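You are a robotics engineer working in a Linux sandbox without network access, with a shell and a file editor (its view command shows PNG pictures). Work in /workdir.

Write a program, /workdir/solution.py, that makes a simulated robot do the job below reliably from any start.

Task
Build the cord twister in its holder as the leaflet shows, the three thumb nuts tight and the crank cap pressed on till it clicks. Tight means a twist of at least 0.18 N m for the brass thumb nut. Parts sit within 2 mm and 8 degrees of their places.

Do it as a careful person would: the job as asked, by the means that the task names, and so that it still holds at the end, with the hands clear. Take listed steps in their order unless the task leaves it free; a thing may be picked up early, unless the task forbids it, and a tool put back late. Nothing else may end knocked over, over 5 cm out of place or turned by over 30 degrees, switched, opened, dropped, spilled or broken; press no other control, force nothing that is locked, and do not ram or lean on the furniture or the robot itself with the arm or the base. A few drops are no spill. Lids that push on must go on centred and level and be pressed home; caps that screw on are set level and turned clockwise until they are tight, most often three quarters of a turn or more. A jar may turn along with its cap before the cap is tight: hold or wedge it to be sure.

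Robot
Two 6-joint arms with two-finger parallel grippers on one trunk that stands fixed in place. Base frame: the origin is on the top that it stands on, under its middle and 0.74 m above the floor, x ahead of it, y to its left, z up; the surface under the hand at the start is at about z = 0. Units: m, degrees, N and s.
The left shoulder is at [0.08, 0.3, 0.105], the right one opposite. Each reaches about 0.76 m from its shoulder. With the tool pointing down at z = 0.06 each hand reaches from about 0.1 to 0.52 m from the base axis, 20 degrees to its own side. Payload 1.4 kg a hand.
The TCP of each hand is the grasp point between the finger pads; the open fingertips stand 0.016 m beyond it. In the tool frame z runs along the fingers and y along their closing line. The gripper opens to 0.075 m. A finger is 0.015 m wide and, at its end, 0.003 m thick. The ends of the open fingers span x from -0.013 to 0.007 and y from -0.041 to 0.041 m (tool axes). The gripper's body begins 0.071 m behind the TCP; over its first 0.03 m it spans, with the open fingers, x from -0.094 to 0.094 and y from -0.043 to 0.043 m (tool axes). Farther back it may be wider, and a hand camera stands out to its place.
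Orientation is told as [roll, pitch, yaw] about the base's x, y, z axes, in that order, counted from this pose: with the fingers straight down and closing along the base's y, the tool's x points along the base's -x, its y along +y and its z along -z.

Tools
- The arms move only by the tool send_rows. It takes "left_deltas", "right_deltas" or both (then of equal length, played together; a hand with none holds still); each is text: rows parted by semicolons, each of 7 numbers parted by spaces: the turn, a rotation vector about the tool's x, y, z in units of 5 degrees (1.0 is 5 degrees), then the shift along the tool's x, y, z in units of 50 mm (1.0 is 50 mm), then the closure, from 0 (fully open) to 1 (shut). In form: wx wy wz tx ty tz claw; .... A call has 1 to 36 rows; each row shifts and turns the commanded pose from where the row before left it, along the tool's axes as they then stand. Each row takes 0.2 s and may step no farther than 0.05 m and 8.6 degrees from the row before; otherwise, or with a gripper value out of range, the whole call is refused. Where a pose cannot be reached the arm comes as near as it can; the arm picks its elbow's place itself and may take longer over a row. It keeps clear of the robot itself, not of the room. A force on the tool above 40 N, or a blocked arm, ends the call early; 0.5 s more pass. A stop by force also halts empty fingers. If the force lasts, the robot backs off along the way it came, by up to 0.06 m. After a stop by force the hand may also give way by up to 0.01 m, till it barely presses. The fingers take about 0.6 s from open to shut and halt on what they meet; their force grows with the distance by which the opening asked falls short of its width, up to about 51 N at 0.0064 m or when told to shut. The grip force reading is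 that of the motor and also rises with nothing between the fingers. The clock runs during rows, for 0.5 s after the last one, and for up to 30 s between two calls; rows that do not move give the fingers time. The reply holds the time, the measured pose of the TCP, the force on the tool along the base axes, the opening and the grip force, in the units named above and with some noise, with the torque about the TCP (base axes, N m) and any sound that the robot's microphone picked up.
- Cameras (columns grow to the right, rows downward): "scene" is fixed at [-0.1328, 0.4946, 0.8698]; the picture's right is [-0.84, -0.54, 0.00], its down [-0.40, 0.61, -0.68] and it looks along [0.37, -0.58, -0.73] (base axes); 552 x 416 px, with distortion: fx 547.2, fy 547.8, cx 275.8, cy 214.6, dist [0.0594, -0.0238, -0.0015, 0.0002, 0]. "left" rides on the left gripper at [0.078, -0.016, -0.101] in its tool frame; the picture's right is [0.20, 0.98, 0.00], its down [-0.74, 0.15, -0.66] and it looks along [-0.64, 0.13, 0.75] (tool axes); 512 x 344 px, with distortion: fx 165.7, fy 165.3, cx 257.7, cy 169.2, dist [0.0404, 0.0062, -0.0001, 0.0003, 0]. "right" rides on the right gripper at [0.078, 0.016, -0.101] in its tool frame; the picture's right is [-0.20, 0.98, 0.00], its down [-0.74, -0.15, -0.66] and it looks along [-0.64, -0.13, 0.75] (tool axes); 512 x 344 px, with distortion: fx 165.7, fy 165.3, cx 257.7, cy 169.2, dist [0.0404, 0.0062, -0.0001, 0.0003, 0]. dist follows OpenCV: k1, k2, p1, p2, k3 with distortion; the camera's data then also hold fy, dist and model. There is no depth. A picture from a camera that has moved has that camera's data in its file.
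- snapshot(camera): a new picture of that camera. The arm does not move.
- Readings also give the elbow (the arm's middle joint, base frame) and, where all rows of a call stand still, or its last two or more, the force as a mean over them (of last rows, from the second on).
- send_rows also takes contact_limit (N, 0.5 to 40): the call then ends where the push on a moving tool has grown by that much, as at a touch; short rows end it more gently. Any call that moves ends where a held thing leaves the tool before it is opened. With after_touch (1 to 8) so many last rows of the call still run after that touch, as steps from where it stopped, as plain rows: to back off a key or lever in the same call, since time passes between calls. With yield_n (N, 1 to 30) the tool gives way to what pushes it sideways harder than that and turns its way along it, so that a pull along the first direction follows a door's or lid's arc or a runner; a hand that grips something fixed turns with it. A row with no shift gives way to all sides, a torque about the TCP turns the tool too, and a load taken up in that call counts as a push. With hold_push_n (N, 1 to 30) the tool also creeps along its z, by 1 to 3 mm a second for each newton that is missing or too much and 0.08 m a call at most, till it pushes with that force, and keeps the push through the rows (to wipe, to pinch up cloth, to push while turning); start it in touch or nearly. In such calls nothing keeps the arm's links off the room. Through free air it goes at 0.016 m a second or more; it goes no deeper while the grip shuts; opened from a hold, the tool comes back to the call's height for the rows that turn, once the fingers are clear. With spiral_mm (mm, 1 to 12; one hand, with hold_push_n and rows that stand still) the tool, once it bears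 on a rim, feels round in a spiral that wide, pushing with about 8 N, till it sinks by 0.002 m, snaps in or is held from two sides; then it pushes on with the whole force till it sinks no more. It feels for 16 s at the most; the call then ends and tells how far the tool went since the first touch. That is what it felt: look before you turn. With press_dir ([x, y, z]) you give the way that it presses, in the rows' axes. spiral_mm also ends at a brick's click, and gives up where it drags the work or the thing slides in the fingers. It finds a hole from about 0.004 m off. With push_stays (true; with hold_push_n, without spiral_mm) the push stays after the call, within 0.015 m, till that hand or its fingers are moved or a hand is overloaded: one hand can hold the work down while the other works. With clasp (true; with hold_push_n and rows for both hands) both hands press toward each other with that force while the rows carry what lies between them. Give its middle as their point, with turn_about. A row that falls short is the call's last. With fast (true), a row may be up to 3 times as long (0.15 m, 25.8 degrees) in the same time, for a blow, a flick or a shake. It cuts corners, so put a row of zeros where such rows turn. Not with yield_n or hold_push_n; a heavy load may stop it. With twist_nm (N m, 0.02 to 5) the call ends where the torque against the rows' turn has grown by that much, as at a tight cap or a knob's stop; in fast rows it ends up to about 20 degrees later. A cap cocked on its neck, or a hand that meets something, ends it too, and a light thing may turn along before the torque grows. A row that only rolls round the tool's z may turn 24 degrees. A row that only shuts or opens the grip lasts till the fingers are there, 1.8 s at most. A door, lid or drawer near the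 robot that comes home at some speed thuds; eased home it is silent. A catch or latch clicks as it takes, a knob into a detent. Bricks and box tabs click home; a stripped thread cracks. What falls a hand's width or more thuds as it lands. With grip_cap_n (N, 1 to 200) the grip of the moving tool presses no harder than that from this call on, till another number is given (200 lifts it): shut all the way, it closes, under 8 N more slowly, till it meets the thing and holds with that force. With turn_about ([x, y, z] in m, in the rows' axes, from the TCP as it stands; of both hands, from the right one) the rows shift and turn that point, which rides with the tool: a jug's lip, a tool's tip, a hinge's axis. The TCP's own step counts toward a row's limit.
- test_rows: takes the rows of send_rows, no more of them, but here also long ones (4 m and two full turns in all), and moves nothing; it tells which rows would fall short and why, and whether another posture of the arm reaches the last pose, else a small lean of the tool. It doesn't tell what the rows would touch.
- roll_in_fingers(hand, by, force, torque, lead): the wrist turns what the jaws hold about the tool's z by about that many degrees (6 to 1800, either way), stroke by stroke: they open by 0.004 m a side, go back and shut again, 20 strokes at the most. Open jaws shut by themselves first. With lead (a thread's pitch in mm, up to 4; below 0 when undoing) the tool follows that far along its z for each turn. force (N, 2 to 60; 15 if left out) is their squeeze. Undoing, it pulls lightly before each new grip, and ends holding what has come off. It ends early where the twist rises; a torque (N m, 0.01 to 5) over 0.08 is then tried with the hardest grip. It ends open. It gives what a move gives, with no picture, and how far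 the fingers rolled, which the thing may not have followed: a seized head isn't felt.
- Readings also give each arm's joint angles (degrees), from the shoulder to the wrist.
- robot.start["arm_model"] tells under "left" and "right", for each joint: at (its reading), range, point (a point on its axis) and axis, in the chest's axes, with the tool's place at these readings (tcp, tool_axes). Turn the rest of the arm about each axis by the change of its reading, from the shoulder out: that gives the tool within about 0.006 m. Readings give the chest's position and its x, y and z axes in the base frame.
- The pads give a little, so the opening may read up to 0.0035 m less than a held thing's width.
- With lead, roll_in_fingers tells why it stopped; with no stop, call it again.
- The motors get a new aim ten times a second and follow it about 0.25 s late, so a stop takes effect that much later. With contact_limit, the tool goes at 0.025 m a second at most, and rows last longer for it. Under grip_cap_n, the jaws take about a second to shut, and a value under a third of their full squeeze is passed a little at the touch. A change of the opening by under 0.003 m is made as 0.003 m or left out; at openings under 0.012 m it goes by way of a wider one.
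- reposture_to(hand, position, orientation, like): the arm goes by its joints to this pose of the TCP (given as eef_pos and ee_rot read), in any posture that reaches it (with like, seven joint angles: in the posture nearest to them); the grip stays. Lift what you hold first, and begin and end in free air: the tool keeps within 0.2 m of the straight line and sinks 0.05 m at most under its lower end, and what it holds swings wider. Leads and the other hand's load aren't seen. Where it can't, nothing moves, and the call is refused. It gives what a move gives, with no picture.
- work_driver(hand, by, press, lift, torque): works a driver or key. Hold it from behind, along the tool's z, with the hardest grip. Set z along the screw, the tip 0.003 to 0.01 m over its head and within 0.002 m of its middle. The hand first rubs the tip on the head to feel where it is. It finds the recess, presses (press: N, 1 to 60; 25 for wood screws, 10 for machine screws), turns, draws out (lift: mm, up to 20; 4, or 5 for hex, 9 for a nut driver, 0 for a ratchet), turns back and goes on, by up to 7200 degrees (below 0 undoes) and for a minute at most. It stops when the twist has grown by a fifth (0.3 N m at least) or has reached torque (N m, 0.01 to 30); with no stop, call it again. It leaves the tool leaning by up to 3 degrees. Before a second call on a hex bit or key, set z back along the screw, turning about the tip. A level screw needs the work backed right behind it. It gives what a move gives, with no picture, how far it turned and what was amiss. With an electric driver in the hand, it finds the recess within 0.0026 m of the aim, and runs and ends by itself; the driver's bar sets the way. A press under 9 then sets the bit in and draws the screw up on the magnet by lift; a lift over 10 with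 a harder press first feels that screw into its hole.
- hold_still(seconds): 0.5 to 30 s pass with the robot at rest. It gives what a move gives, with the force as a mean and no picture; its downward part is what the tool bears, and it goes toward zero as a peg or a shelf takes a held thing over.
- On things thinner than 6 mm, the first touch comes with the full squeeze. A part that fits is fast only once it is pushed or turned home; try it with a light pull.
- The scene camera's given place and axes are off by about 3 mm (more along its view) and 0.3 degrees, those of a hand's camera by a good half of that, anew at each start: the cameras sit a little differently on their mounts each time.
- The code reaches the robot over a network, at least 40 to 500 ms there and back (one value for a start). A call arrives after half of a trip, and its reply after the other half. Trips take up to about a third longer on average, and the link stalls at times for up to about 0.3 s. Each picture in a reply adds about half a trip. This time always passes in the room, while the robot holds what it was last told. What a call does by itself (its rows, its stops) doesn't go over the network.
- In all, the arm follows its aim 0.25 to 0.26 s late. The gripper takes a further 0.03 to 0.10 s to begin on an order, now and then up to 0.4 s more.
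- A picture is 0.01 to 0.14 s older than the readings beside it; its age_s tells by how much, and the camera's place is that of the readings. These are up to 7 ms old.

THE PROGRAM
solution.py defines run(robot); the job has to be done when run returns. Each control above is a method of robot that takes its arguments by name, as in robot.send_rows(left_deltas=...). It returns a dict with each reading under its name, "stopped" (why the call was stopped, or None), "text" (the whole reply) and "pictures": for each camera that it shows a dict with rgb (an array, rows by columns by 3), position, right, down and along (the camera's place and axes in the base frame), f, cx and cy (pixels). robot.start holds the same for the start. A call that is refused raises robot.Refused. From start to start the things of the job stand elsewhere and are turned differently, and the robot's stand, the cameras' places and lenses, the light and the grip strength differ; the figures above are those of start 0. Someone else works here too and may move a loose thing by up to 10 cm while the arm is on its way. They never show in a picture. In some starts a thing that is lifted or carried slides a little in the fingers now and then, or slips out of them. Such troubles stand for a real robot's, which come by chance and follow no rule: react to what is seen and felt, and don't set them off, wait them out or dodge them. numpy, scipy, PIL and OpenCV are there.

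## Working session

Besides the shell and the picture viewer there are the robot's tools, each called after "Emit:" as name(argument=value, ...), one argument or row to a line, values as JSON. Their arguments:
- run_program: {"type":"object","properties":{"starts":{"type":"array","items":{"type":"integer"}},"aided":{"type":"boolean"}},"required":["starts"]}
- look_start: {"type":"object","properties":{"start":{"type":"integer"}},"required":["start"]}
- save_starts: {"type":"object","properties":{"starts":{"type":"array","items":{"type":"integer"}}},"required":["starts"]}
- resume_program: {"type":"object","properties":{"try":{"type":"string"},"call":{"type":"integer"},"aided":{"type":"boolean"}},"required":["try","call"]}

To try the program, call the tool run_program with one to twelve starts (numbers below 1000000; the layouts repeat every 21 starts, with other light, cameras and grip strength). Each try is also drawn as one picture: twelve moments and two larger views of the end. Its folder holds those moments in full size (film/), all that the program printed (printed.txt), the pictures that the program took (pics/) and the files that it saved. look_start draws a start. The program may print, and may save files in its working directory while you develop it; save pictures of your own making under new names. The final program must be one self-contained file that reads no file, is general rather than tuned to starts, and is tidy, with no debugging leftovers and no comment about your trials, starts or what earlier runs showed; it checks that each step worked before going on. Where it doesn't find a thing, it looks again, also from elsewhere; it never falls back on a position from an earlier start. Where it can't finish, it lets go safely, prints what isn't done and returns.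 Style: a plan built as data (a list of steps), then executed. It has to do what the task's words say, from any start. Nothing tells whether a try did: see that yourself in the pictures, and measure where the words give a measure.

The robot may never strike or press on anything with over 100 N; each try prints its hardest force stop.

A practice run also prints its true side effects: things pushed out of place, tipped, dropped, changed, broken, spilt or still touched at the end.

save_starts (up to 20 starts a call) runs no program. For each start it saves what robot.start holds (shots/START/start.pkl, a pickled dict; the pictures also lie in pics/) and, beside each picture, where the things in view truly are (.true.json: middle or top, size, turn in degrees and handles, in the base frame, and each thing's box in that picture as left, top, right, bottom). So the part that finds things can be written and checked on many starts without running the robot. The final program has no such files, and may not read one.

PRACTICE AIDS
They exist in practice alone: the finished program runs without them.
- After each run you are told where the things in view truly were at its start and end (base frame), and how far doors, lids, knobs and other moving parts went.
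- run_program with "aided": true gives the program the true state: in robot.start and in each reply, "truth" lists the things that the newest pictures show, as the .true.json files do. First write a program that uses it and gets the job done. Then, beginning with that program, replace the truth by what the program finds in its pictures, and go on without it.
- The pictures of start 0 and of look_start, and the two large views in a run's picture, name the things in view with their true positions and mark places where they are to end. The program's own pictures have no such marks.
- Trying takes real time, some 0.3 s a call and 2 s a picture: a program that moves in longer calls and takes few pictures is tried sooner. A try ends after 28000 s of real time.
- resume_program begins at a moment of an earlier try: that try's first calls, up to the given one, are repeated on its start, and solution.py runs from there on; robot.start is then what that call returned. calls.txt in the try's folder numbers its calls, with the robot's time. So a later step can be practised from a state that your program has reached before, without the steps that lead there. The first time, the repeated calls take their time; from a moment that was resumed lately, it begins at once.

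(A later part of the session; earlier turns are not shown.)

Emit:
run_program(
  starts=[126,129,133,134,138,140,142,145,146,151,153,159],
)

```text
start 126: the program ran to its end; ended at 2626 s after 1478 calls; force stops 0; side effects: none; picture: runs/049_start126/film.png
truly, at the start (base frame, m): brass bush middle [0.424, 0.161, 0.008], turned 171.0 degrees; pinion spindle middle [0.164, 0.14, 0.014], turned 57.0 degrees; spacer middle [0.436, -0.093, 0.024], turned 124.0 degrees; brass bush middle [0.108, 0.051, 0.008], turned 85.0 degrees; pinion spindle middle [0.494, -0.048, 0.01], turned -10.0 degrees; spacer middle [0.261, -0.323, 0.022], turned 54.0 degrees; brass bush middle [0.211, -0.198, 0.008], turned -177.0 degrees; pinion spindle middle [0.122, -0.086, 0.01], turned 100.0 degrees; spacer middle [0.392, -0.422, 0.022], turned -69.0 degrees; drive gear middle [0.436, 0.098, 0.044], turned -36.0 degrees; gear cover middle [0.426, -0.33, 0.018], turned -179.0 degrees; twister crank middle [0.227, -0.108, 0.03], turned 0.0 degrees; brass thumb nut middle [0.273, -0.278, 0.015], turned -143.0 degrees; brass thumb nut middle [0.486, -0.128, 0.007], turned 155.0 degrees; brass thumb nut middle [0.164, -0.203, 0.007], turned -43.0 degrees; crank cap middle [0.178, -0.409, 0.008], turned 78.0 degrees
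truly, at the end (base frame, m): spacer middle [0.373, -0.11, 0.073], turned -31.0 degrees; spacer middle [0.295, -0.155, 0.073], turned 107.0 degrees; pinion spindle middle [0.329, -0.123, 0.059], turned -133.0 degrees; gear cover middle [0.347, -0.155, 0.096], turned -90.0 degrees; twister crank middle [0.348, -0.18, 0.129], turned -88.0 degrees; brass thumb nut middle [0.374, -0.11, 0.099], turned -27.0 degrees; brass thumb nut middle [0.295, -0.155, 0.099], turned 125.0 degrees; brass thumb nut middle [0.373, -0.2, 0.099], turned -156.0 degrees; crank cap middle [0.347, -0.156, 0.13], turned -45.0 degrees; flat box lid flap middle [0.29, -0.564, 0.002], turned to 0.0 degrees (shut 90.0, open 0.0); cover board middle [0.346, -0.353, 0.01], turned -97.0 degrees; navy bobbin middle [0.268, 0.683, 0.036], turned -90.0 degrees; flat box left lid wing middle [0.186, -0.649, 0.002], turned to 0.0 degrees (shut 90.0, open 0.0); die bridge middle [0.368, 0.282, 0.022], turned 0.0 degrees; flat box lid middle [0.29, -0.651, 0.002], turned to 0.0 degrees (shut 90.0, open 0.0); scarlet bobbin middle [0.333, 0.683, 0.036], turned -90.0 degrees
truly, parts that move: flat box lid flap turns from 90 (shut) to 0 (open) degrees: 0 at the start, 0 to 0 on the way, 0 at the end; flat box left lid wing turns from 90 (shut) to 0 (open) degrees: 0 at the start, 0 to 0 on the way, 0 at the end; flat box lid turns from 90 (shut) to 0 (open) degrees: 0 at the start, 0 to 0 on the way, 0 at the end
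pinion 1: a pinion spindle stuck 23 mm over its seat
drive gear: the fingers missed a drive gear
drive gear: the drive gear did not mesh
cover: the right arm was stopped in row 4 (right hand): the held thing left the tool
thumb nut 3 tight: the right arm was stopped in row 1 (right hand): the held thing left the tool
crank cap: a crank cap did not find its seat
The cord twister is built.

start 129: the program ran to its end; ended at 1998 s after 1102 calls; force stops 0; side effects: none; picture: runs/049_start129/film.png
truly, at the start (base frame, m): brass bush middle [0.126, -0.086, 0.008], turned 40.0 degrees; pinion spindle middle [0.487, -0.18, 0.014], turned -87.0 degrees; spacer middle [0.455, -0.265, 0.007], turned -87.0 degrees; brass bush middle [0.421, -0.059, 0.012], turned -96.0 degrees; pinion spindle middle [0.174, 0.07, 0.01], turned -147.0 degrees; spacer middle [0.196, -0.142, 0.014], turned 57.0 degrees; brass bush middle [0.203, -0.225, 0.008], turned -111.0 degrees; pinion spindle middle [0.162, -0.404, 0.01], turned 83.0 degrees; drive gear middle [0.389, 0.051, 0.04], turned 117.0 degrees; gear cover middle [0.416, -0.557, 0.015], turned -1.0 degrees; twister crank middle [0.16, -0.278, 0.02], turned -79.0 degrees; brass thumb nut middle [0.49, -0.314, 0.007], turned 107.0 degrees; brass thumb nut middle [0.499, -0.239, 0.007], turned 7.0 degrees; brass thumb nut middle [0.221, -0.469, 0.011], turned 41.0 degrees; crank cap middle [0.083, -0.519, 0.007], turned 163.0 degrees; twister paddle middle [0.317, -0.255, 0.078], turned -90.0 degrees
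truly, at the end (base frame, m): brass bush middle [0.33, -0.287, 0.059], turned 59.0 degrees; brass bush middle [0.384, -0.256, 0.059], turned -82.0 degrees; spacer middle [0.374, -0.211, 0.073], turned 20.0 degrees; brass bush middle [0.33, -0.224, 0.059], turned 82.0 degrees; pinion spindle middle [0.329, -0.224, 0.059], turned -99.0 degrees; spacer middle [0.296, -0.255, 0.073], turned -75.0 degrees; gear cover middle [0.347, -0.255, 0.096], turned 149.0 degrees; twister crank middle [0.347, -0.28, 0.129], turned -91.0 degrees; brass thumb nut middle [0.373, -0.301, 0.099], turned 87.0 degrees; brass thumb nut middle [0.374, -0.211, 0.099], turned 149.0 degrees; brass thumb nut middle [0.296, -0.255, 0.099], turned 176.0 degrees; crank cap middle [0.347, -0.256, 0.13], turned -162.0 degrees; scarlet bobbin middle [0.333, 0.583, 0.036], turned -90.0 degrees; cover board middle [0.37, -0.45, 0.01], turned -90.0 degrees; lemon bobbin middle [0.398, 0.583, 0.036], turned -90.0 degrees; bobbin board middle [0.365, 0.615, 0.011], turned -90.0 degrees
The cord twister is built.

start 133: the program ran to its end; ended at 1785 s after 963 calls; force stops 0; side effects: none; picture: runs/049_start133/film.png
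truly, at the start (base frame, m): brass bush middle [0.184, 0.181, 0.008], turned -85.0 degrees; pinion spindle middle [0.169, 0.066, 0.014], turned -20.0 degrees; spacer middle [0.253, 0.044, 0.007], turned 179.0 degrees; brass bush middle [0.202, -0.083, 0.008], turned -108.0 degrees; pinion spindle middle [0.433, 0.295, 0.014], turned 90.0 degrees; spacer middle [0.456, -0.116, 0.007], turned -93.0 degrees; brass bush middle [0.151, -0.021, 0.008], turned -75.0 degrees; pinion spindle middle [0.122, -0.085, 0.01], turned 161.0 degrees; spacer middle [0.199, -0.037, 0.014], turned 77.0 degrees; drive gear middle [0.278, 0.251, 0.04], turned 132.0 degrees; gear cover middle [0.443, -0.25, 0.018], turned -90.0 degrees; twister crank middle [0.278, -0.316, 0.028], turned -129.0 degrees; brass thumb nut middle [0.401, -0.364, 0.007], turned -180.0 degrees; brass thumb nut middle [0.125, -0.217, 0.007], turned 25.0 degrees; brass thumb nut middle [0.204, -0.316, 0.007], turned -167.0 degrees; crank cap middle [0.197, -0.178, 0.007], turned -36.0 degrees
truly, at the end (base frame, m): brass bush middle [0.385, -0.056, 0.059], turned 179.0 degrees; pinion spindle middle [0.329, -0.024, 0.059], turned 51.0 degrees; spacer middle [0.296, -0.055, 0.073], turned 85.0 degrees; brass bush middle [0.33, -0.024, 0.059], turned -95.0 degrees; spacer middle [0.373, -0.101, 0.073], turned 149.0 degrees; pinion spindle middle [0.385, -0.056, 0.059], turned 83.0 degrees; spacer middle [0.374, -0.011, 0.073], turned 130.0 degrees; drive gear middle [0.348, -0.056, 0.091], turned -2.0 degrees; gear cover middle [0.348, -0.056, 0.096], turned -91.0 degrees; twister crank middle [0.347, -0.081, 0.129], turned -92.0 degrees; brass thumb nut middle [0.373, -0.101, 0.099], turned -78.0 degrees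; brass thumb nut middle [0.374, -0.011, 0.099], turned 142.0 degrees; brass thumb nut middle [0.296, -0.055, 0.099], turned -116.0 degrees; crank cap middle [0.348, -0.057, 0.13], turned 116.0 degrees; flat box lid flap middle [0.29, -0.464, 0.002], turned to 0.0 degrees (shut 90.0, open 0.0); flat box left lid wing middle [0.186, -0.549, 0.002], turned to 0.0 degrees (shut 90.0, open 0.0)
truly, parts that move: flat box lid flap turns from 90 (shut) to 0 (open) degrees: 0 at the start, 0 to 0 on the way, 0 at the end; flat box left lid wing turns from 90 (shut) to 0 (open) degrees: 0 at the start, 0 to 0 on the way, 0 at the end
The cord twister is built.

start 134: the program ran to its end; ended at 1843 s after 927 calls; force stops 0; side effects: none; picture: runs/049_start134/film.png
truly, at the start (base frame, m): brass bush middle [0.407, 0.252, 0.008], turned 14.0 degrees; pinion spindle middle [0.155, 0.151, 0.014], turned 149.0 degrees; spacer middle [0.331, -0.15, 0.014], turned -72.0 degrees; brass bush middle [0.189, 0.089, 0.008], turned 177.0 degrees; pinion spindle middle [0.331, 0.163, 0.035], turned -175.0 degrees; spacer middle [0.476, -0.061, 0.014], turned -27.0 degrees; pinion spindle middle [0.492, 0.273, 0.014], turned -100.0 degrees; spacer middle [0.337, -0.208, 0.022], turned -92.0 degrees; drive gear middle [0.341, 0.255, 0.04], turned -82.0 degrees; gear cover middle [0.443, -0.25, 0.018], turned -90.0 degrees; twister crank middle [0.302, -0.356, 0.02], turned -6.0 degrees; brass thumb nut middle [0.158, 0.011, 0.007], turned -156.0 degrees; brass thumb nut middle [0.172, -0.173, 0.007], turned 77.0 degrees; brass thumb nut middle [0.446, -0.003, 0.011], turned 22.0 degrees; crank cap middle [0.323, -0.008, 0.017], turned 65.0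 degrees; braiding die middle [0.424, 0.326, 0.02], turned -90.0 degrees
truly, at the end (base frame, m): brass bush middle [0.33, -0.024, 0.059], turned 93.0 degrees; pinion spindle middle [0.329, -0.024, 0.059], turned 114.0 degrees; spacer middle [0.374, -0.011, 0.073], turned -144.0 degrees; brass bush middle [0.329, -0.087, 0.059], turned 40.0 degrees; pinion spindle middle [0.33, -0.088, 0.059], turned 81.0 degrees; spacer middle [0.296, -0.055, 0.073], turned -37.0 degrees; drive gear middle [0.348, -0.056, 0.091], turned 89.0 degrees; gear cover middle [0.348, -0.056, 0.096], turned -91.0 degrees; twister crank middle [0.348, -0.081, 0.129], turned -91.0 degrees; brass thumb nut middle [0.374, -0.011, 0.099], turned -137.0 degrees; brass thumb nut middle [0.373, -0.101, 0.099], turned 174.0 degrees; brass thumb nut middle [0.296, -0.055, 0.099], turned -55.0 degrees; crank cap middle [0.348, -0.056, 0.13], turned -46.0 degrees; flat box lid flap middle [0.29, -0.464, 0.002], turned to 0.0 degrees (shut 90.0, open 0.0); flat box left lid wing middle [0.186, -0.549, 0.002], turned to 0.0 degrees (shut 90.0, open 0.0); flat box lid middle [0.29, -0.551, 0.002], turned to 0.0 degrees (shut 90.0, open 0.0)
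truly, parts that move: flat box lid flap turns from 90 (shut) to 0 (open) degrees: 0 at the start, 0 to 0 on the way, 0 at the end; flat box left lid wing turns from 90 (shut) to 0 (open) degrees: 0 at the start, 0 to 0 on the way, 0 at the end; flat box lid turns from 90 (shut) to 0 (open) degrees: 0 at the start, 0 to 0 on the way, 0 at the end
drive gear: a drive gear was not seen in its seat
cover: a gear cover was not seen where it had been
The cord twister is built.

start 138: the program ran to its end; ended at 1783 s after 1027 calls; force stops 0; side effects: none; picture: runs/049_start138/film.png
truly, at the start (base frame, m): brass bush middle [0.113, -0.102, 0.008], turned -123.0 degrees; pinion spindle middle [0.405, 0.152, 0.018], turned -6.0 degrees; spacer middle [0.499, -0.139, 0.014], turned 150.0 degrees; brass bush middle [0.124, 0.073, 0.008], turned -142.0 degrees; pinion spindle middle [0.184, 0.106, 0.014], turned -102.0 degrees; spacer middle [0.214, -0.219, 0.007], turned -102.0 degrees; brass bush middle [0.315, -0.008, 0.008], turned 42.0 degrees; pinion spindle middle [0.401, 0.022, 0.018], turned 145.0 degrees; spacer middle [0.155, -0.127, 0.014], turned -93.0 degrees; drive gear middle [0.468, 0.137, 0.044], turned -175.0 degrees; gear cover middle [0.443, -0.3, 0.018], turned -90.0 degrees; twister crank middle [0.393, -0.43, 0.02], turned 30.0 degrees; brass thumb nut middle [0.358, -0.145, 0.017], turned 62.0 degrees; brass thumb nut middle [0.268, -0.337, 0.015], turned -137.0 degrees; brass thumb nut middle [0.182, -0.35, 0.007], turned -80.0 degrees; crank cap middle [0.469, -0.021, 0.007], turned 35.0 degrees
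truly, at the end (base frame, m): pinion spindle middle [0.33, -0.138, 0.059], turned 111.0 degrees; spacer middle [0.296, -0.105, 0.073], turned -62.0 degrees; gear cover middle [0.348, -0.106, 0.096], turned -91.0 degrees; twister crank middle [0.347, -0.131, 0.129], turned -92.0 degrees; brass thumb nut middle [0.373, -0.151, 0.099], turned 36.0 degrees; brass thumb nut middle [0.374, -0.061, 0.099], turned -23.0 degrees; brass thumb nut middle [0.296, -0.105, 0.099], turned 148.0 degrees; crank cap middle [0.348, -0.107, 0.13], turned -97.0 degrees; flat box lid flap middle [0.29, -0.514, 0.002], turned to 0.0 degrees (shut 90.0, open 0.0); flat box left lid wing middle [0.186, -0.599, 0.002], turned to 0.0 degrees (shut 90.0, open 0.0); flat box lid middle [0.29, -0.601, 0.002], turned to 0.0 degrees (shut 90.0, open 0.0); die bridge middle [0.368, 0.332, 0.022], turned 0.0 degrees; black thumb nut middle [0.268, 0.276, 0.015], turned -90.0 degrees; black thumb nut middle [0.338, 0.276, 0.015], turned -90.0 degrees; bridge board middle [0.368, 0.305, 0.009], turned -90.0 degrees; flat box right lid wing middle [0.394, -0.599, 0.002], turned to 0.0 degrees (shut 90.0, open 0.0)
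truly, parts that move: flat box lid flap turns from 90 (shut) to 0 (open) degrees: 0 at the start, 0 to 0 on the way, 0 at the end; flat box left lid wing turns from 90 (shut) to 0 (open) degrees: 0 at the start, 0 to 0 on the way, 0 at the end; flat box lid turns from 90 (shut) to 0 (open) degrees: 0 at the start, 0 to 0 on the way, 0 at the end; flat box right lid wing turns from 90 (shut) to 0 (open) degrees: 0 at the start, 0 to 0 on the way, 0 at the end
clear the holder: a brass thumb nut was not seen where it had been
thumb nut 2 on its stud: the right arm was stopped in row 4 (right hand): the held thing left the tool
The cord twister is built.

start 140: the program ran to its end; ended at 2113 s after 1154 calls; force stops 0; side effects: none; picture: runs/049_start140/film.png
truly, at the start (base frame, m): brass bush middle [0.216, 0.278, 0.008], turned 81.0 degrees; pinion spindle middle [0.217, 0.132, 0.016], turned -124.0 degrees; spacer middle [0.325, -0.256, 0.022], turned -144.0 degrees; brass bush middle [0.53, 0.207, 0.008], turned 161.0 degrees; pinion spindle middle [0.112, -0.1, 0.014], turned 96.0 degrees; spacer middle [0.499, -0.055, 0.014], turned -20.0 degrees; brass bush middle [0.16, 0.071, 0.008], turned 148.0 degrees; pinion spindle middle [0.323, 0.241, 0.014], turned -20.0 degrees; spacer middle [0.455, -0.072, 0.014], turned 82.0 degrees; drive gear middle [0.424, 0.172, 0.044], turned -95.0 degrees; gear cover middle [0.399, -0.35, 0.016], turned 95.0 degrees; twister crank middle [0.214, 0.001, 0.028], turned -121.0 degrees; brass thumb nut middle [0.213, -0.163, 0.007], turned 25.0 degrees; brass thumb nut middle [0.133, -0.17, 0.007], turned -18.0 degrees; brass thumb nut middle [0.481, -0.134, 0.007], turned 22.0 degrees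; crank cap middle [0.5, -0.012, 0.007], turned 128.0 degrees
truly, at the end (base frame, m): pinion spindle middle [0.385, -0.055, 0.059], turned -8.0 degrees; spacer middle [0.373, -0.101, 0.073], turned -109.0 degrees; pinion spindle middle [0.33, -0.088, 0.059], turned 81.0 degrees; spacer middle [0.374, -0.011, 0.073], turned 13.0 degrees; brass bush middle [0.384, -0.056, 0.059], turned 134.0 degrees; pinion spindle middle [0.33, -0.024, 0.059], turned -9.0 degrees; spacer middle [0.296, -0.055, 0.073], turned -58.0 degrees; drive gear middle [0.348, -0.056, 0.091], turned 89.0 degrees; gear cover middle [0.348, -0.056, 0.096], turned 149.0 degrees; twister crank middle [0.348, -0.081, 0.129], turned -91.0 degrees; brass thumb nut middle [0.296, -0.055, 0.099], turned -98.0 degrees; brass thumb nut middle [0.374, -0.101, 0.099], turned -76.0 degrees; brass thumb nut middle [0.374, -0.011, 0.099], turned -176.0 degrees; crank cap middle [0.5, -0.012, 0.007], turned 128.0 degrees; twister leaflet middle [0.629, -0.055, 0.133], turned -90.0 degrees; twister paddle middle [0.317, -0.055, 0.078], turned -91.0 degrees
pinion 2: a pinion spindle stuck 24 mm over its seat
  r = _umath_linalg.det(a, signature=signature)
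crank cap: SVD did not converge
crank cap: no clear way for the right arm
crank cap: no clear way for the right arm
crank cap: no clear way for the right arm
crank cap: no clear way for the right arm
crank cap: no clear way for the right arm
crank cap: no clear way for the right arm
crank cap: no clear way for the right arm
Stopped at 'crank cap': it went wrong too often. Not done: crank cap.

start 142: the program ran to its end; ended at 2724 s after 1398 calls; force stops 1, the hardest at 40 N; side effects: none; picture: runs/049_start142/film.png
truly, at the start (base frame, m): brass bush middle [0.182, 0.169, 0.008], turned 14.0 degrees; pinion spindle middle [0.137, 0.118, 0.014], turned 174.0 degrees; spacer middle [0.505, -0.128, 0.014], turned -36.0 degrees; brass bush middle [0.148, -0.158, 0.008], turned -179.0 degrees; pinion spindle middle [0.421, 0.125, 0.018], turned -12.0 degrees; spacer middle [0.121, -0.195, 0.014], turned 169.0 degrees; brass bush middle [0.463, -0.074, 0.008], turned -53.0 degrees; pinion spindle middle [0.31, 0.113, 0.018], turned 65.0 degrees; spacer middle [0.194, -0.337, 0.014], turned 153.0 degrees; drive gear middle [0.206, 0.075, 0.04], turned -103.0 degrees; gear cover middle [0.443, -0.35, 0.018], turned -90.0 degrees; twister crank middle [0.369, -0.467, 0.02], turned -14.0 degrees; brass thumb nut middle [0.497, -0.17, 0.007], turned 23.0 degrees; brass thumb nut middle [0.196, -0.078, 0.007], turned -106.0 degrees; brass thumb nut middle [0.165, -0.118, 0.007], turned 18.0 degrees; crank cap middle [0.305, -0.158, 0.017], turned 8.0 degrees
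truly, at the end (base frame, m): pinion spindle middle [0.329, -0.123, 0.059], turned 161.0 degrees; spacer middle [0.295, -0.155, 0.073], turned -96.0 degrees; brass bush middle [0.329, -0.123, 0.059], turned 74.0 degrees; brass bush middle [0.384, -0.155, 0.059], turned -144.0 degrees; spacer middle [0.373, -0.11, 0.073], turned 0.0 degrees; drive gear middle [0.348, -0.155, 0.091], turned 3.0 degrees; gear cover middle [0.347, -0.155, 0.096], turned -90.0 degrees; twister crank middle [0.349, -0.18, 0.129], turned -87.0 degrees; brass thumb nut middle [0.374, -0.11, 0.099], turned 37.0 degrees; brass thumb nut middle [0.295, -0.155, 0.099], turned -132.0 degrees; brass thumb nut middle [0.373, -0.2, 0.099], turned -5.0 degrees; crank cap middle [0.348, -0.156, 0.13], turned -77.0 degrees; flat box lid flap middle [0.29, -0.564, 0.002], turned to 0.0 degrees (shut 90.0, open 0.0); cover board middle [0.37, -0.35, 0.01], turned -90.0 degrees; flat box left lid wing middle [0.186, -0.649, 0.002], turned to 0.0 degrees (shut 90.0, open 0.0); flat box lid middle [0.29, -0.651, 0.002], turned to 0.0 degrees (shut 90.0, open 0.0)
truly, parts that move: flat box lid flap turns from 90 (shut) to 0 (open) degrees: 0 at the start, 0 to 0 on the way, 0 at the end; flat box left lid wing turns from 90 (shut) to 0 (open) degrees: 0 at the start, 0 to 0 on the way, 0 at the end; flat box lid turns from 90 (shut) to 0 (open) degrees: 0 at the start, 0 to 0 on the way, 0 at the end
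pinion 2: a pinion spindle stuck 29 mm over its seat
pinion 2: a pinion spindle stuck 26 mm over its seat
pinion 2: the left arm was out of reach
pinion 2: a pinion spindle did not find its seat
pinion 3: a pinion spindle stuck 26 mm over its seat
The cord twister is built.

start 145: the program ran to its end; ended at 1658 s after 954 calls; force stops 0; side effects: none; picture: runs/049_start145/film.png
truly, at the start (base frame, m): brass bush middle [0.152, 0.048, 0.008], turned -47.0 degrees; pinion spindle middle [0.165, -0.098, 0.014], turned -107.0 degrees; spacer middle [0.233, -0.329, 0.022], turned 9.0 degrees; brass bush middle [0.104, -0.046, 0.008], turned 153.0 degrees; pinion spindle middle [0.173, 0.181, 0.01], turned -65.0 degrees; brass bush middle [0.537, 0.136, 0.008], turned 117.0 degrees; pinion spindle middle [0.436, 0.102, 0.018], turned 65.0 degrees; spacer middle [0.49, -0.216, 0.014], turned 124.0 degrees; drive gear middle [0.452, -0.005, 0.044], turned -94.0 degrees; gear cover middle [0.443, -0.35, 0.018], turned -90.0 degrees; twister crank middle [0.109, -0.159, 0.02], turned 161.0 degrees; brass thumb nut middle [0.483, -0.141, 0.007], turned 42.0 degrees; brass thumb nut middle [0.191, -0.2, 0.007], turned 1.0 degrees; die bridge middle [0.368, 0.282, 0.022], turned 0.0 degrees; bridge board middle [0.368, 0.255, 0.009], turned -90.0 degrees; braiding die middle [0.424, 0.226, 0.02], turned -90.0 degrees
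truly, at the end (base frame, m): brass bush middle [0.384, -0.156, 0.059], turned -38.0 degrees; brass bush middle [0.329, -0.187, 0.059], turned 153.0 degrees; pinion spindle middle [0.384, -0.156, 0.059], turned -12.0 degrees; brass bush middle [0.33, -0.124, 0.059], turned -147.0 degrees; spacer middle [0.374, -0.111, 0.073], turned -112.0 degrees; drive gear middle [0.348, -0.156, 0.091], turned 178.0 degrees; gear cover middle [0.347, -0.156, 0.096], turned -91.0 degrees; twister crank middle [0.347, -0.181, 0.129], turned -91.0 degrees; brass thumb nut middle [0.373, -0.201, 0.099], turned -146.0 degrees; brass thumb nut middle [0.296, -0.155, 0.099], turned 3.0 degrees; brass thumb nut middle [0.374, -0.111, 0.099], turned -27.0 degrees; crank cap middle [0.347, -0.156, 0.13], turned -61.0 degrees; flat box lid flap middle [0.29, -0.564, 0.002], turned to 0.0 degrees (shut 90.0, open 0.0); flat box left lid wing middle [0.186, -0.649, 0.002], turned to 0.0 degrees (shut 90.0, open 0.0); cover board middle [0.371, -0.35, 0.01], turned -90.0 degrees; flat box lid middle [0.29, -0.651, 0.002], turned to 0.0 degrees (shut 90.0, open 0.0)
truly, parts that move: flat box lid flap turns from 90 (shut) to 0 (open) degrees: 0 at the start, 0 to 0 on the way, 0 at the end; flat box left lid wing turns from 90 (shut) to 0 (open) degrees: 0 at the start, 0 to 0 on the way, 0 at the end; flat box lid turns from 90 (shut) to 0 (open) degrees: 0 at the start, 0 to 0 on the way, 0 at the end; flat box right lid wing turns from 90 (shut) to 0 (open) degrees: 0 at the start, 0 to 0 on the way, 0 at the end
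pinion 1: the left arm was out of reach
cover: the fingers missed a gear cover
The cord twister is built.

start 146: the program ran to its end; ended at 1951 s after 948 calls; force stops 0; side effects: none; picture: runs/049_start146/film.png
truly, at the start (base frame, m): brass bush middle [0.075, 0.112, 0.008], turned -98.0 degrees; pinion spindle middle [0.333, 0.103, 0.035], turned -51.0 degrees; brass bush middle [0.501, -0.076, 0.008], turned 129.0 degrees; pinion spindle middle [0.184, 0.165, 0.014], turned 174.0 degrees; spacer middle [0.146, -0.078, 0.014], turned 68.0 degrees; brass bush middle [0.29, 0.254, 0.008], turned 62.0 degrees; pinion spindle middle [0.487, 0.079, 0.018], turned -91.0 degrees; spacer middle [0.323, -0.362, 0.014], turned -11.0 degrees; drive gear middle [0.442, 0.212, 0.044], turned -60.0 degrees; gear cover middle [0.426, -0.227, 0.018], turned -91.0 degrees; twister crank middle [0.141, -0.004, 0.02], turned 128.0 degrees; brass thumb nut middle [0.329, 0.014, 0.017], turned -170.0 degrees; brass thumb nut middle [0.246, -0.151, 0.015], turned 76.0 degrees; brass thumb nut middle [0.273, -0.244, 0.015], turned -61.0 degrees; crank cap middle [0.063, -0.159, 0.007], turned 173.0 degrees; braiding die middle [0.424, 0.326, 0.02], turned -90.0 degrees
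truly, at the end (base frame, m): drive gear middle [0.348, -0.056, 0.091], turned -91.0 degrees; gear cover middle [0.348, -0.056, 0.096], turned 29.0 degrees; twister crank middle [0.348, -0.081, 0.129], turned -91.0 degrees; brass thumb nut middle [0.374, -0.011, 0.099], turned 173.0 degrees; brass thumb nut middle [0.373, -0.101, 0.099], turned 45.0 degrees; brass thumb nut middle [0.296, -0.055, 0.099], turned 174.0 degrees; crank cap middle [0.348, -0.057, 0.13], turned -102.0 degrees; flat box lid flap middle [0.29, -0.464, 0.002], turned to 0.0 degrees (shut 90.0, open 0.0); flat box left lid wing middle [0.186, -0.549, 0.002], turned to 0.0 degrees (shut 90.0, open 0.0); flat box lid middle [0.29, -0.551, 0.002], turned to 0.0 degrees (shut 90.0, open 0.0); black thumb nut middle [0.268, 0.326, 0.015], turned -90.0 degrees; die bridge middle [0.368, 0.382, 0.022], turned 0.0 degrees; flat box right lid wing middle [0.394, -0.549, 0.002], turned to 0.0 degrees (shut 90.0, open 0.0); flat box left back ear middle [0.176, -0.644, 0.002], turned to 0.0 degrees (shut 90.0, open 0.0); flat box back wall middle [0.29, -0.643, 0.002], turned to -0.0 degrees (shut 90.0, open 0.0); black thumb nut middle [0.338, 0.326, 0.015], turned -90.0 degrees
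truly, parts that move: flat box lid flap turns from 90 (shut) to 0 (open) degrees: 0 at the start, 0 to 0 on the way, 0 at the end; flat box left lid wing turns from 90 (shut) to 0 (open) degrees: 0 at the start, 0 to 0 on the way, 0 at the end; flat box right lid wing turns from 90 (shut) to 0 (open) degrees: 0 at the start, 0 to 0 on the way, 0 at the end; flat box lid turns from 90 (shut) to 0 (open) degrees: 0 at the start, 0 to 0 on the way, 0 at the end; flat box left back ear turns from 90 (shut) to 0 (open) degrees: 0 at the start, 0 to 0 on the way, 0 at the end; flat box back wall turns from 90 (shut) to 0 (open) degrees: -0 at the start, -0 to -0 on the way, -0 at the end
pinion 2: a pinion spindle was not seen in its seat
pinion 3: a pinion spindle has slid too far in the fingers
spacer 1: a spacer was not seen where it had been
The cord twister is built.

start 151: the program ran to its end; ended at 1742 s after 858 calls; force stops 0; side effects: none; picture: runs/049_start151/film.png
truly, at the start (base frame, m): brass bush middle [0.318, 0.118, 0.012], turned -167.0 degrees; pinion spindle middle [0.114, 0.06, 0.014], turned 167.0 degrees; spacer middle [0.19, -0.116, 0.014], turned 150.0 degrees; brass bush middle [0.421, 0.042, 0.012], turned 100.0 degrees; pinion spindle middle [0.185, 0.144, 0.01], turned -58.0 degrees; brass bush middle [0.405, 0.174, 0.008], turned -23.0 degrees; pinion spindle middle [0.12, -0.089, 0.01], turned 94.0 degrees; spacer middle [0.33, -0.449, 0.007], turned 180.0 degrees; drive gear middle [0.47, -0.033, 0.044], turned 150.0 degrees; gear cover middle [0.443, -0.35, 0.018], turned -90.0 degrees; twister crank middle [0.198, -0.205, 0.026], turned -161.0 degrees; brass thumb nut middle [0.151, -0.427, 0.007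], turned 59.0 degrees; brass thumb nut middle [0.448, -0.104, 0.009], turned 105.0 degrees; brass thumb nut middle [0.314, -0.109, 0.017], turned -89.0 degrees; crank cap middle [0.492, -0.122, 0.007], turned -48.0 degrees; die bridge middle [0.368, 0.282, 0.022], turned 0.0 degrees
truly, at the end (base frame, m): brass bush middle [0.33, -0.124, 0.059], turned 27.0 degrees; pinion spindle middle [0.33, -0.188, 0.059], turned 110.0 degrees; spacer middle [0.374, -0.111, 0.073], turned 70.0 degrees; pinion spindle middle [0.33, -0.125, 0.059], turned -12.0 degrees; brass bush middle [0.329, -0.187, 0.059], turned 7.0 degrees; pinion spindle middle [0.384, -0.156, 0.059], turned 19.0 degrees; spacer middle [0.296, -0.155, 0.073], turned 59.0 degrees; gear cover middle [0.347, -0.156, 0.096], turned -91.0 degrees; twister crank middle [0.347, -0.18, 0.129], turned -90.0 degrees; brass thumb nut middle [0.296, -0.155, 0.099], turned -97.0 degrees; brass thumb nut middle [0.374, -0.111, 0.099], turned 30.0 degrees; crank cap middle [0.347, -0.156, 0.13], turned -22.0 degrees; flat box lid flap middle [0.29, -0.564, 0.002], turned to 0.0 degrees (shut 90.0, open 0.0); flat box left lid wing middle [0.186, -0.649, 0.002], turned to 0.0 degrees (shut 90.0, open 0.0); flat box lid middle [0.29, -0.651, 0.002], turned to 0.0 degrees (shut 90.0, open 0.0); cover board middle [0.37, -0.35, 0.01], turned -90.0 degrees
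truly, parts that move: flat box lid flap turns from 90 (shut) to 0 (open) degrees: 0 at the start, 0 to 0 on the way, 0 at the end; flat box right lid wing turns from 90 (shut) to 0 (open) degrees: 0 at the start, 0 to 0 on the way, 0 at the end; flat box left lid wing turns from 90 (shut) to 0 (open) degrees: 0 at the start, 0 to 0 on the way, 0 at the end; flat box lid turns from 90 (shut) to 0 (open) degrees: 0 at the start, 0 to 0 on the way, 0 at the end
The cord twister is built.

start 153: the program ran to its end; ended at 2085 s after 962 calls; force stops 0; side effects: none; picture: runs/049_start153/film.png
truly, at the start (base frame, m): brass bush middle [0.139, 0.1, 0.008], turned 160.0 degrees; pinion spindle middle [0.153, 0.192, 0.014], turned 23.0 degrees; spacer middle [0.181, -0.041, 0.014], turned -111.0 degrees; brass bush middle [0.286, 0.038, 0.009], turned -123.0 degrees; pinion spindle middle [0.455, 0.07, 0.018], turned 97.0 degrees; brass bush middle [0.34, 0.04, 0.008], turned 19.0 degrees; pinion spindle middle [0.491, -0.099, 0.01], turned -28.0 degrees; spacer middle [0.115, -0.111, 0.014], turned -114.0 degrees; drive gear middle [0.316, 0.113, 0.038], turned 173.0 degrees; gear cover middle [0.443, -0.25, 0.018], turned -90.0 degrees; twister crank middle [0.286, -0.388, 0.02], turned 81.0 degrees; brass thumb nut middle [0.481, -0.02, 0.007], turned 18.0 degrees; brass thumb nut middle [0.151, 0.005, 0.007], turned 48.0 degrees; brass thumb nut middle [0.172, -0.146, 0.007], turned 15.0 degrees; braiding die middle [0.424, 0.326, 0.02], turned -90.0 degrees; black thumb nut middle [0.338, 0.326, 0.015], turned -90.0 degrees
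truly, at the end (base frame, m): pinion spindle middle [0.329, -0.025, 0.059], turned -130.0 degrees; spacer middle [0.374, -0.101, 0.073], turned 164.0 degrees; pinion spindle middle [0.384, -0.056, 0.059], turned -158.0 degrees; spacer middle [0.295, -0.055, 0.073], turned 83.0 degrees; pinion spindle middle [0.329, -0.088, 0.059], turned 109.0 degrees; spacer middle [0.375, -0.011, 0.073], turned -9.0 degrees; drive gear middle [0.347, -0.056, 0.091], turned 179.0 degrees; gear cover middle [0.348, -0.056, 0.096], turned -91.0 degrees; twister crank middle [0.347, -0.081, 0.129], turned -92.0 degrees; brass thumb nut middle [0.373, -0.101, 0.099], turned -22.0 degrees; brass thumb nut middle [0.296, -0.055, 0.099], turned -117.0 degrees; brass thumb nut middle [0.374, -0.011, 0.099], turned -104.0 degrees; crank cap middle [0.347, -0.057, 0.13], turned -157.0 degrees; flat box lid flap middle [0.29, -0.464, 0.002], turned to 0.0 degrees (shut 90.0, open 0.0); flat box left lid wing middle [0.186, -0.549, 0.002], turned to 0.0 degrees (shut 90.0, open 0.0); flat box lid middle [0.29, -0.551, 0.002], turned to 0.0 degrees (shut 90.0, open 0.0)
truly, parts that move: flat box lid flap turns from 90 (shut) to 0 (open) degrees: 0 at the start, 0 to 0 on the way, 0 at the end; flat box left lid wing turns from 90 (shut) to 0 (open) degrees: 0 at the start, 0 to 0 on the way, 0 at the end; flat box lid turns from 90 (shut) to 0 (open) degrees: 0 at the start, 0 to 0 on the way, 0 at the end; flat box left back ear turns from 90 (shut) to 0 (open) degrees: 0 at the start, 0 to 0 on the way, 0 at the end; flat box right back ear turns from 90 (shut) to 0 (open) degrees: 0 at the start, 0 to 0 on the way, 0 at the end; flat box right lid wing turns from 90 (shut) to 0 (open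) degrees: 0 at the start, 0 to 0 on the way, 0 at the end
pinion 3: the right arm was stopped in row 6 (right hand): the held thing left the tool
The cord twister is built.

start 159: the program ran to its end; ended at 1990 s after 913 calls; force stops 0; side effects: none; picture: runs/049_start159/film.png
truly, at the start (base frame, m): brass bush middle [0.113, -0.102, 0.008], turned -123.0 degrees; pinion spindle middle [0.405, 0.152, 0.018], turned -6.0 degrees; spacer middle [0.499, -0.139, 0.014], turned 150.0 degrees; brass bush middle [0.124, 0.073, 0.008], turned -142.0 degrees; pinion spindle middle [0.184, 0.106, 0.014], turned -102.0 degrees; spacer middle [0.214, -0.219, 0.007], turned -102.0 degrees; brass bush middle [0.315, -0.008, 0.008], turned 42.0 degrees; pinion spindle middle [0.401, 0.022, 0.018], turned 145.0 degrees; spacer middle [0.155, -0.127, 0.014], turned -93.0 degrees; drive gear middle [0.468, 0.137, 0.044], turned -175.0 degrees; gear cover middle [0.443, -0.3, 0.018], turned -90.0 degrees; twister crank middle [0.393, -0.43, 0.02], turned 30.0 degrees; brass thumb nut middle [0.358, -0.145, 0.017], turned 62.0 degrees; brass thumb nut middle [0.268, -0.337, 0.015], turned -137.0 degrees; brass thumb nut middle [0.182, -0.35, 0.007], turned -80.0 degrees; crank cap middle [0.469, -0.021, 0.007], turned 35.0 degrees
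truly, at the end (base frame, m): pinion spindle middle [0.33, -0.137, 0.059], turned -46.0 degrees; spacer middle [0.375, -0.061, 0.073], turned 36.0 degrees; pinion spindle middle [0.384, -0.106, 0.059], turned -42.0 degrees; spacer middle [0.296, -0.105, 0.073], turned -61.0 degrees; pinion spindle middle [0.329, -0.074, 0.059], turned 46.0 degrees; spacer middle [0.373, -0.151, 0.073], turned -123.0 degrees; drive gear middle [0.348, -0.107, 0.091], turned 180.0 degrees; gear cover middle [0.347, -0.106, 0.096], turned -91.0 degrees; twister crank middle [0.347, -0.131, 0.129], turned -90.0 degrees; brass thumb nut middle [0.373, -0.151, 0.099], turned -24.0 degrees; brass thumb nut middle [0.374, -0.061, 0.099], turned -20.0 degrees; brass thumb nut middle [0.296, -0.105, 0.099], turned 146.0 degrees; crank cap middle [0.347, -0.107, 0.13], turned -89.0 degrees; flat box lid flap middle [0.29, -0.514, 0.002], turned to 0.0 degrees (shut 90.0, open 0.0); flat box left lid wing middle [0.186, -0.599, 0.002], turned to 0.0 degrees (shut 90.0, open 0.0); flat box lid middle [0.29, -0.601, 0.002], turned to 0.0 degrees (shut 90.0, open 0.0)
truly, parts that move: flat box lid flap turns from 90 (shut) to 0 (open) degrees: 0 at the start, 0 to 0 on the way, 0 at the end; flat box left lid wing turns from 90 (shut) to 0 (open) degrees: 0 at the start, 0 to 0 on the way, 0 at the end; flat box lid turns from 90 (shut) to 0 (open) degrees: 0 at the start, 0 to 0 on the way, 0 at the end
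pinion 3: the fingers missed a pinion spindle
The cord twister is built.
```

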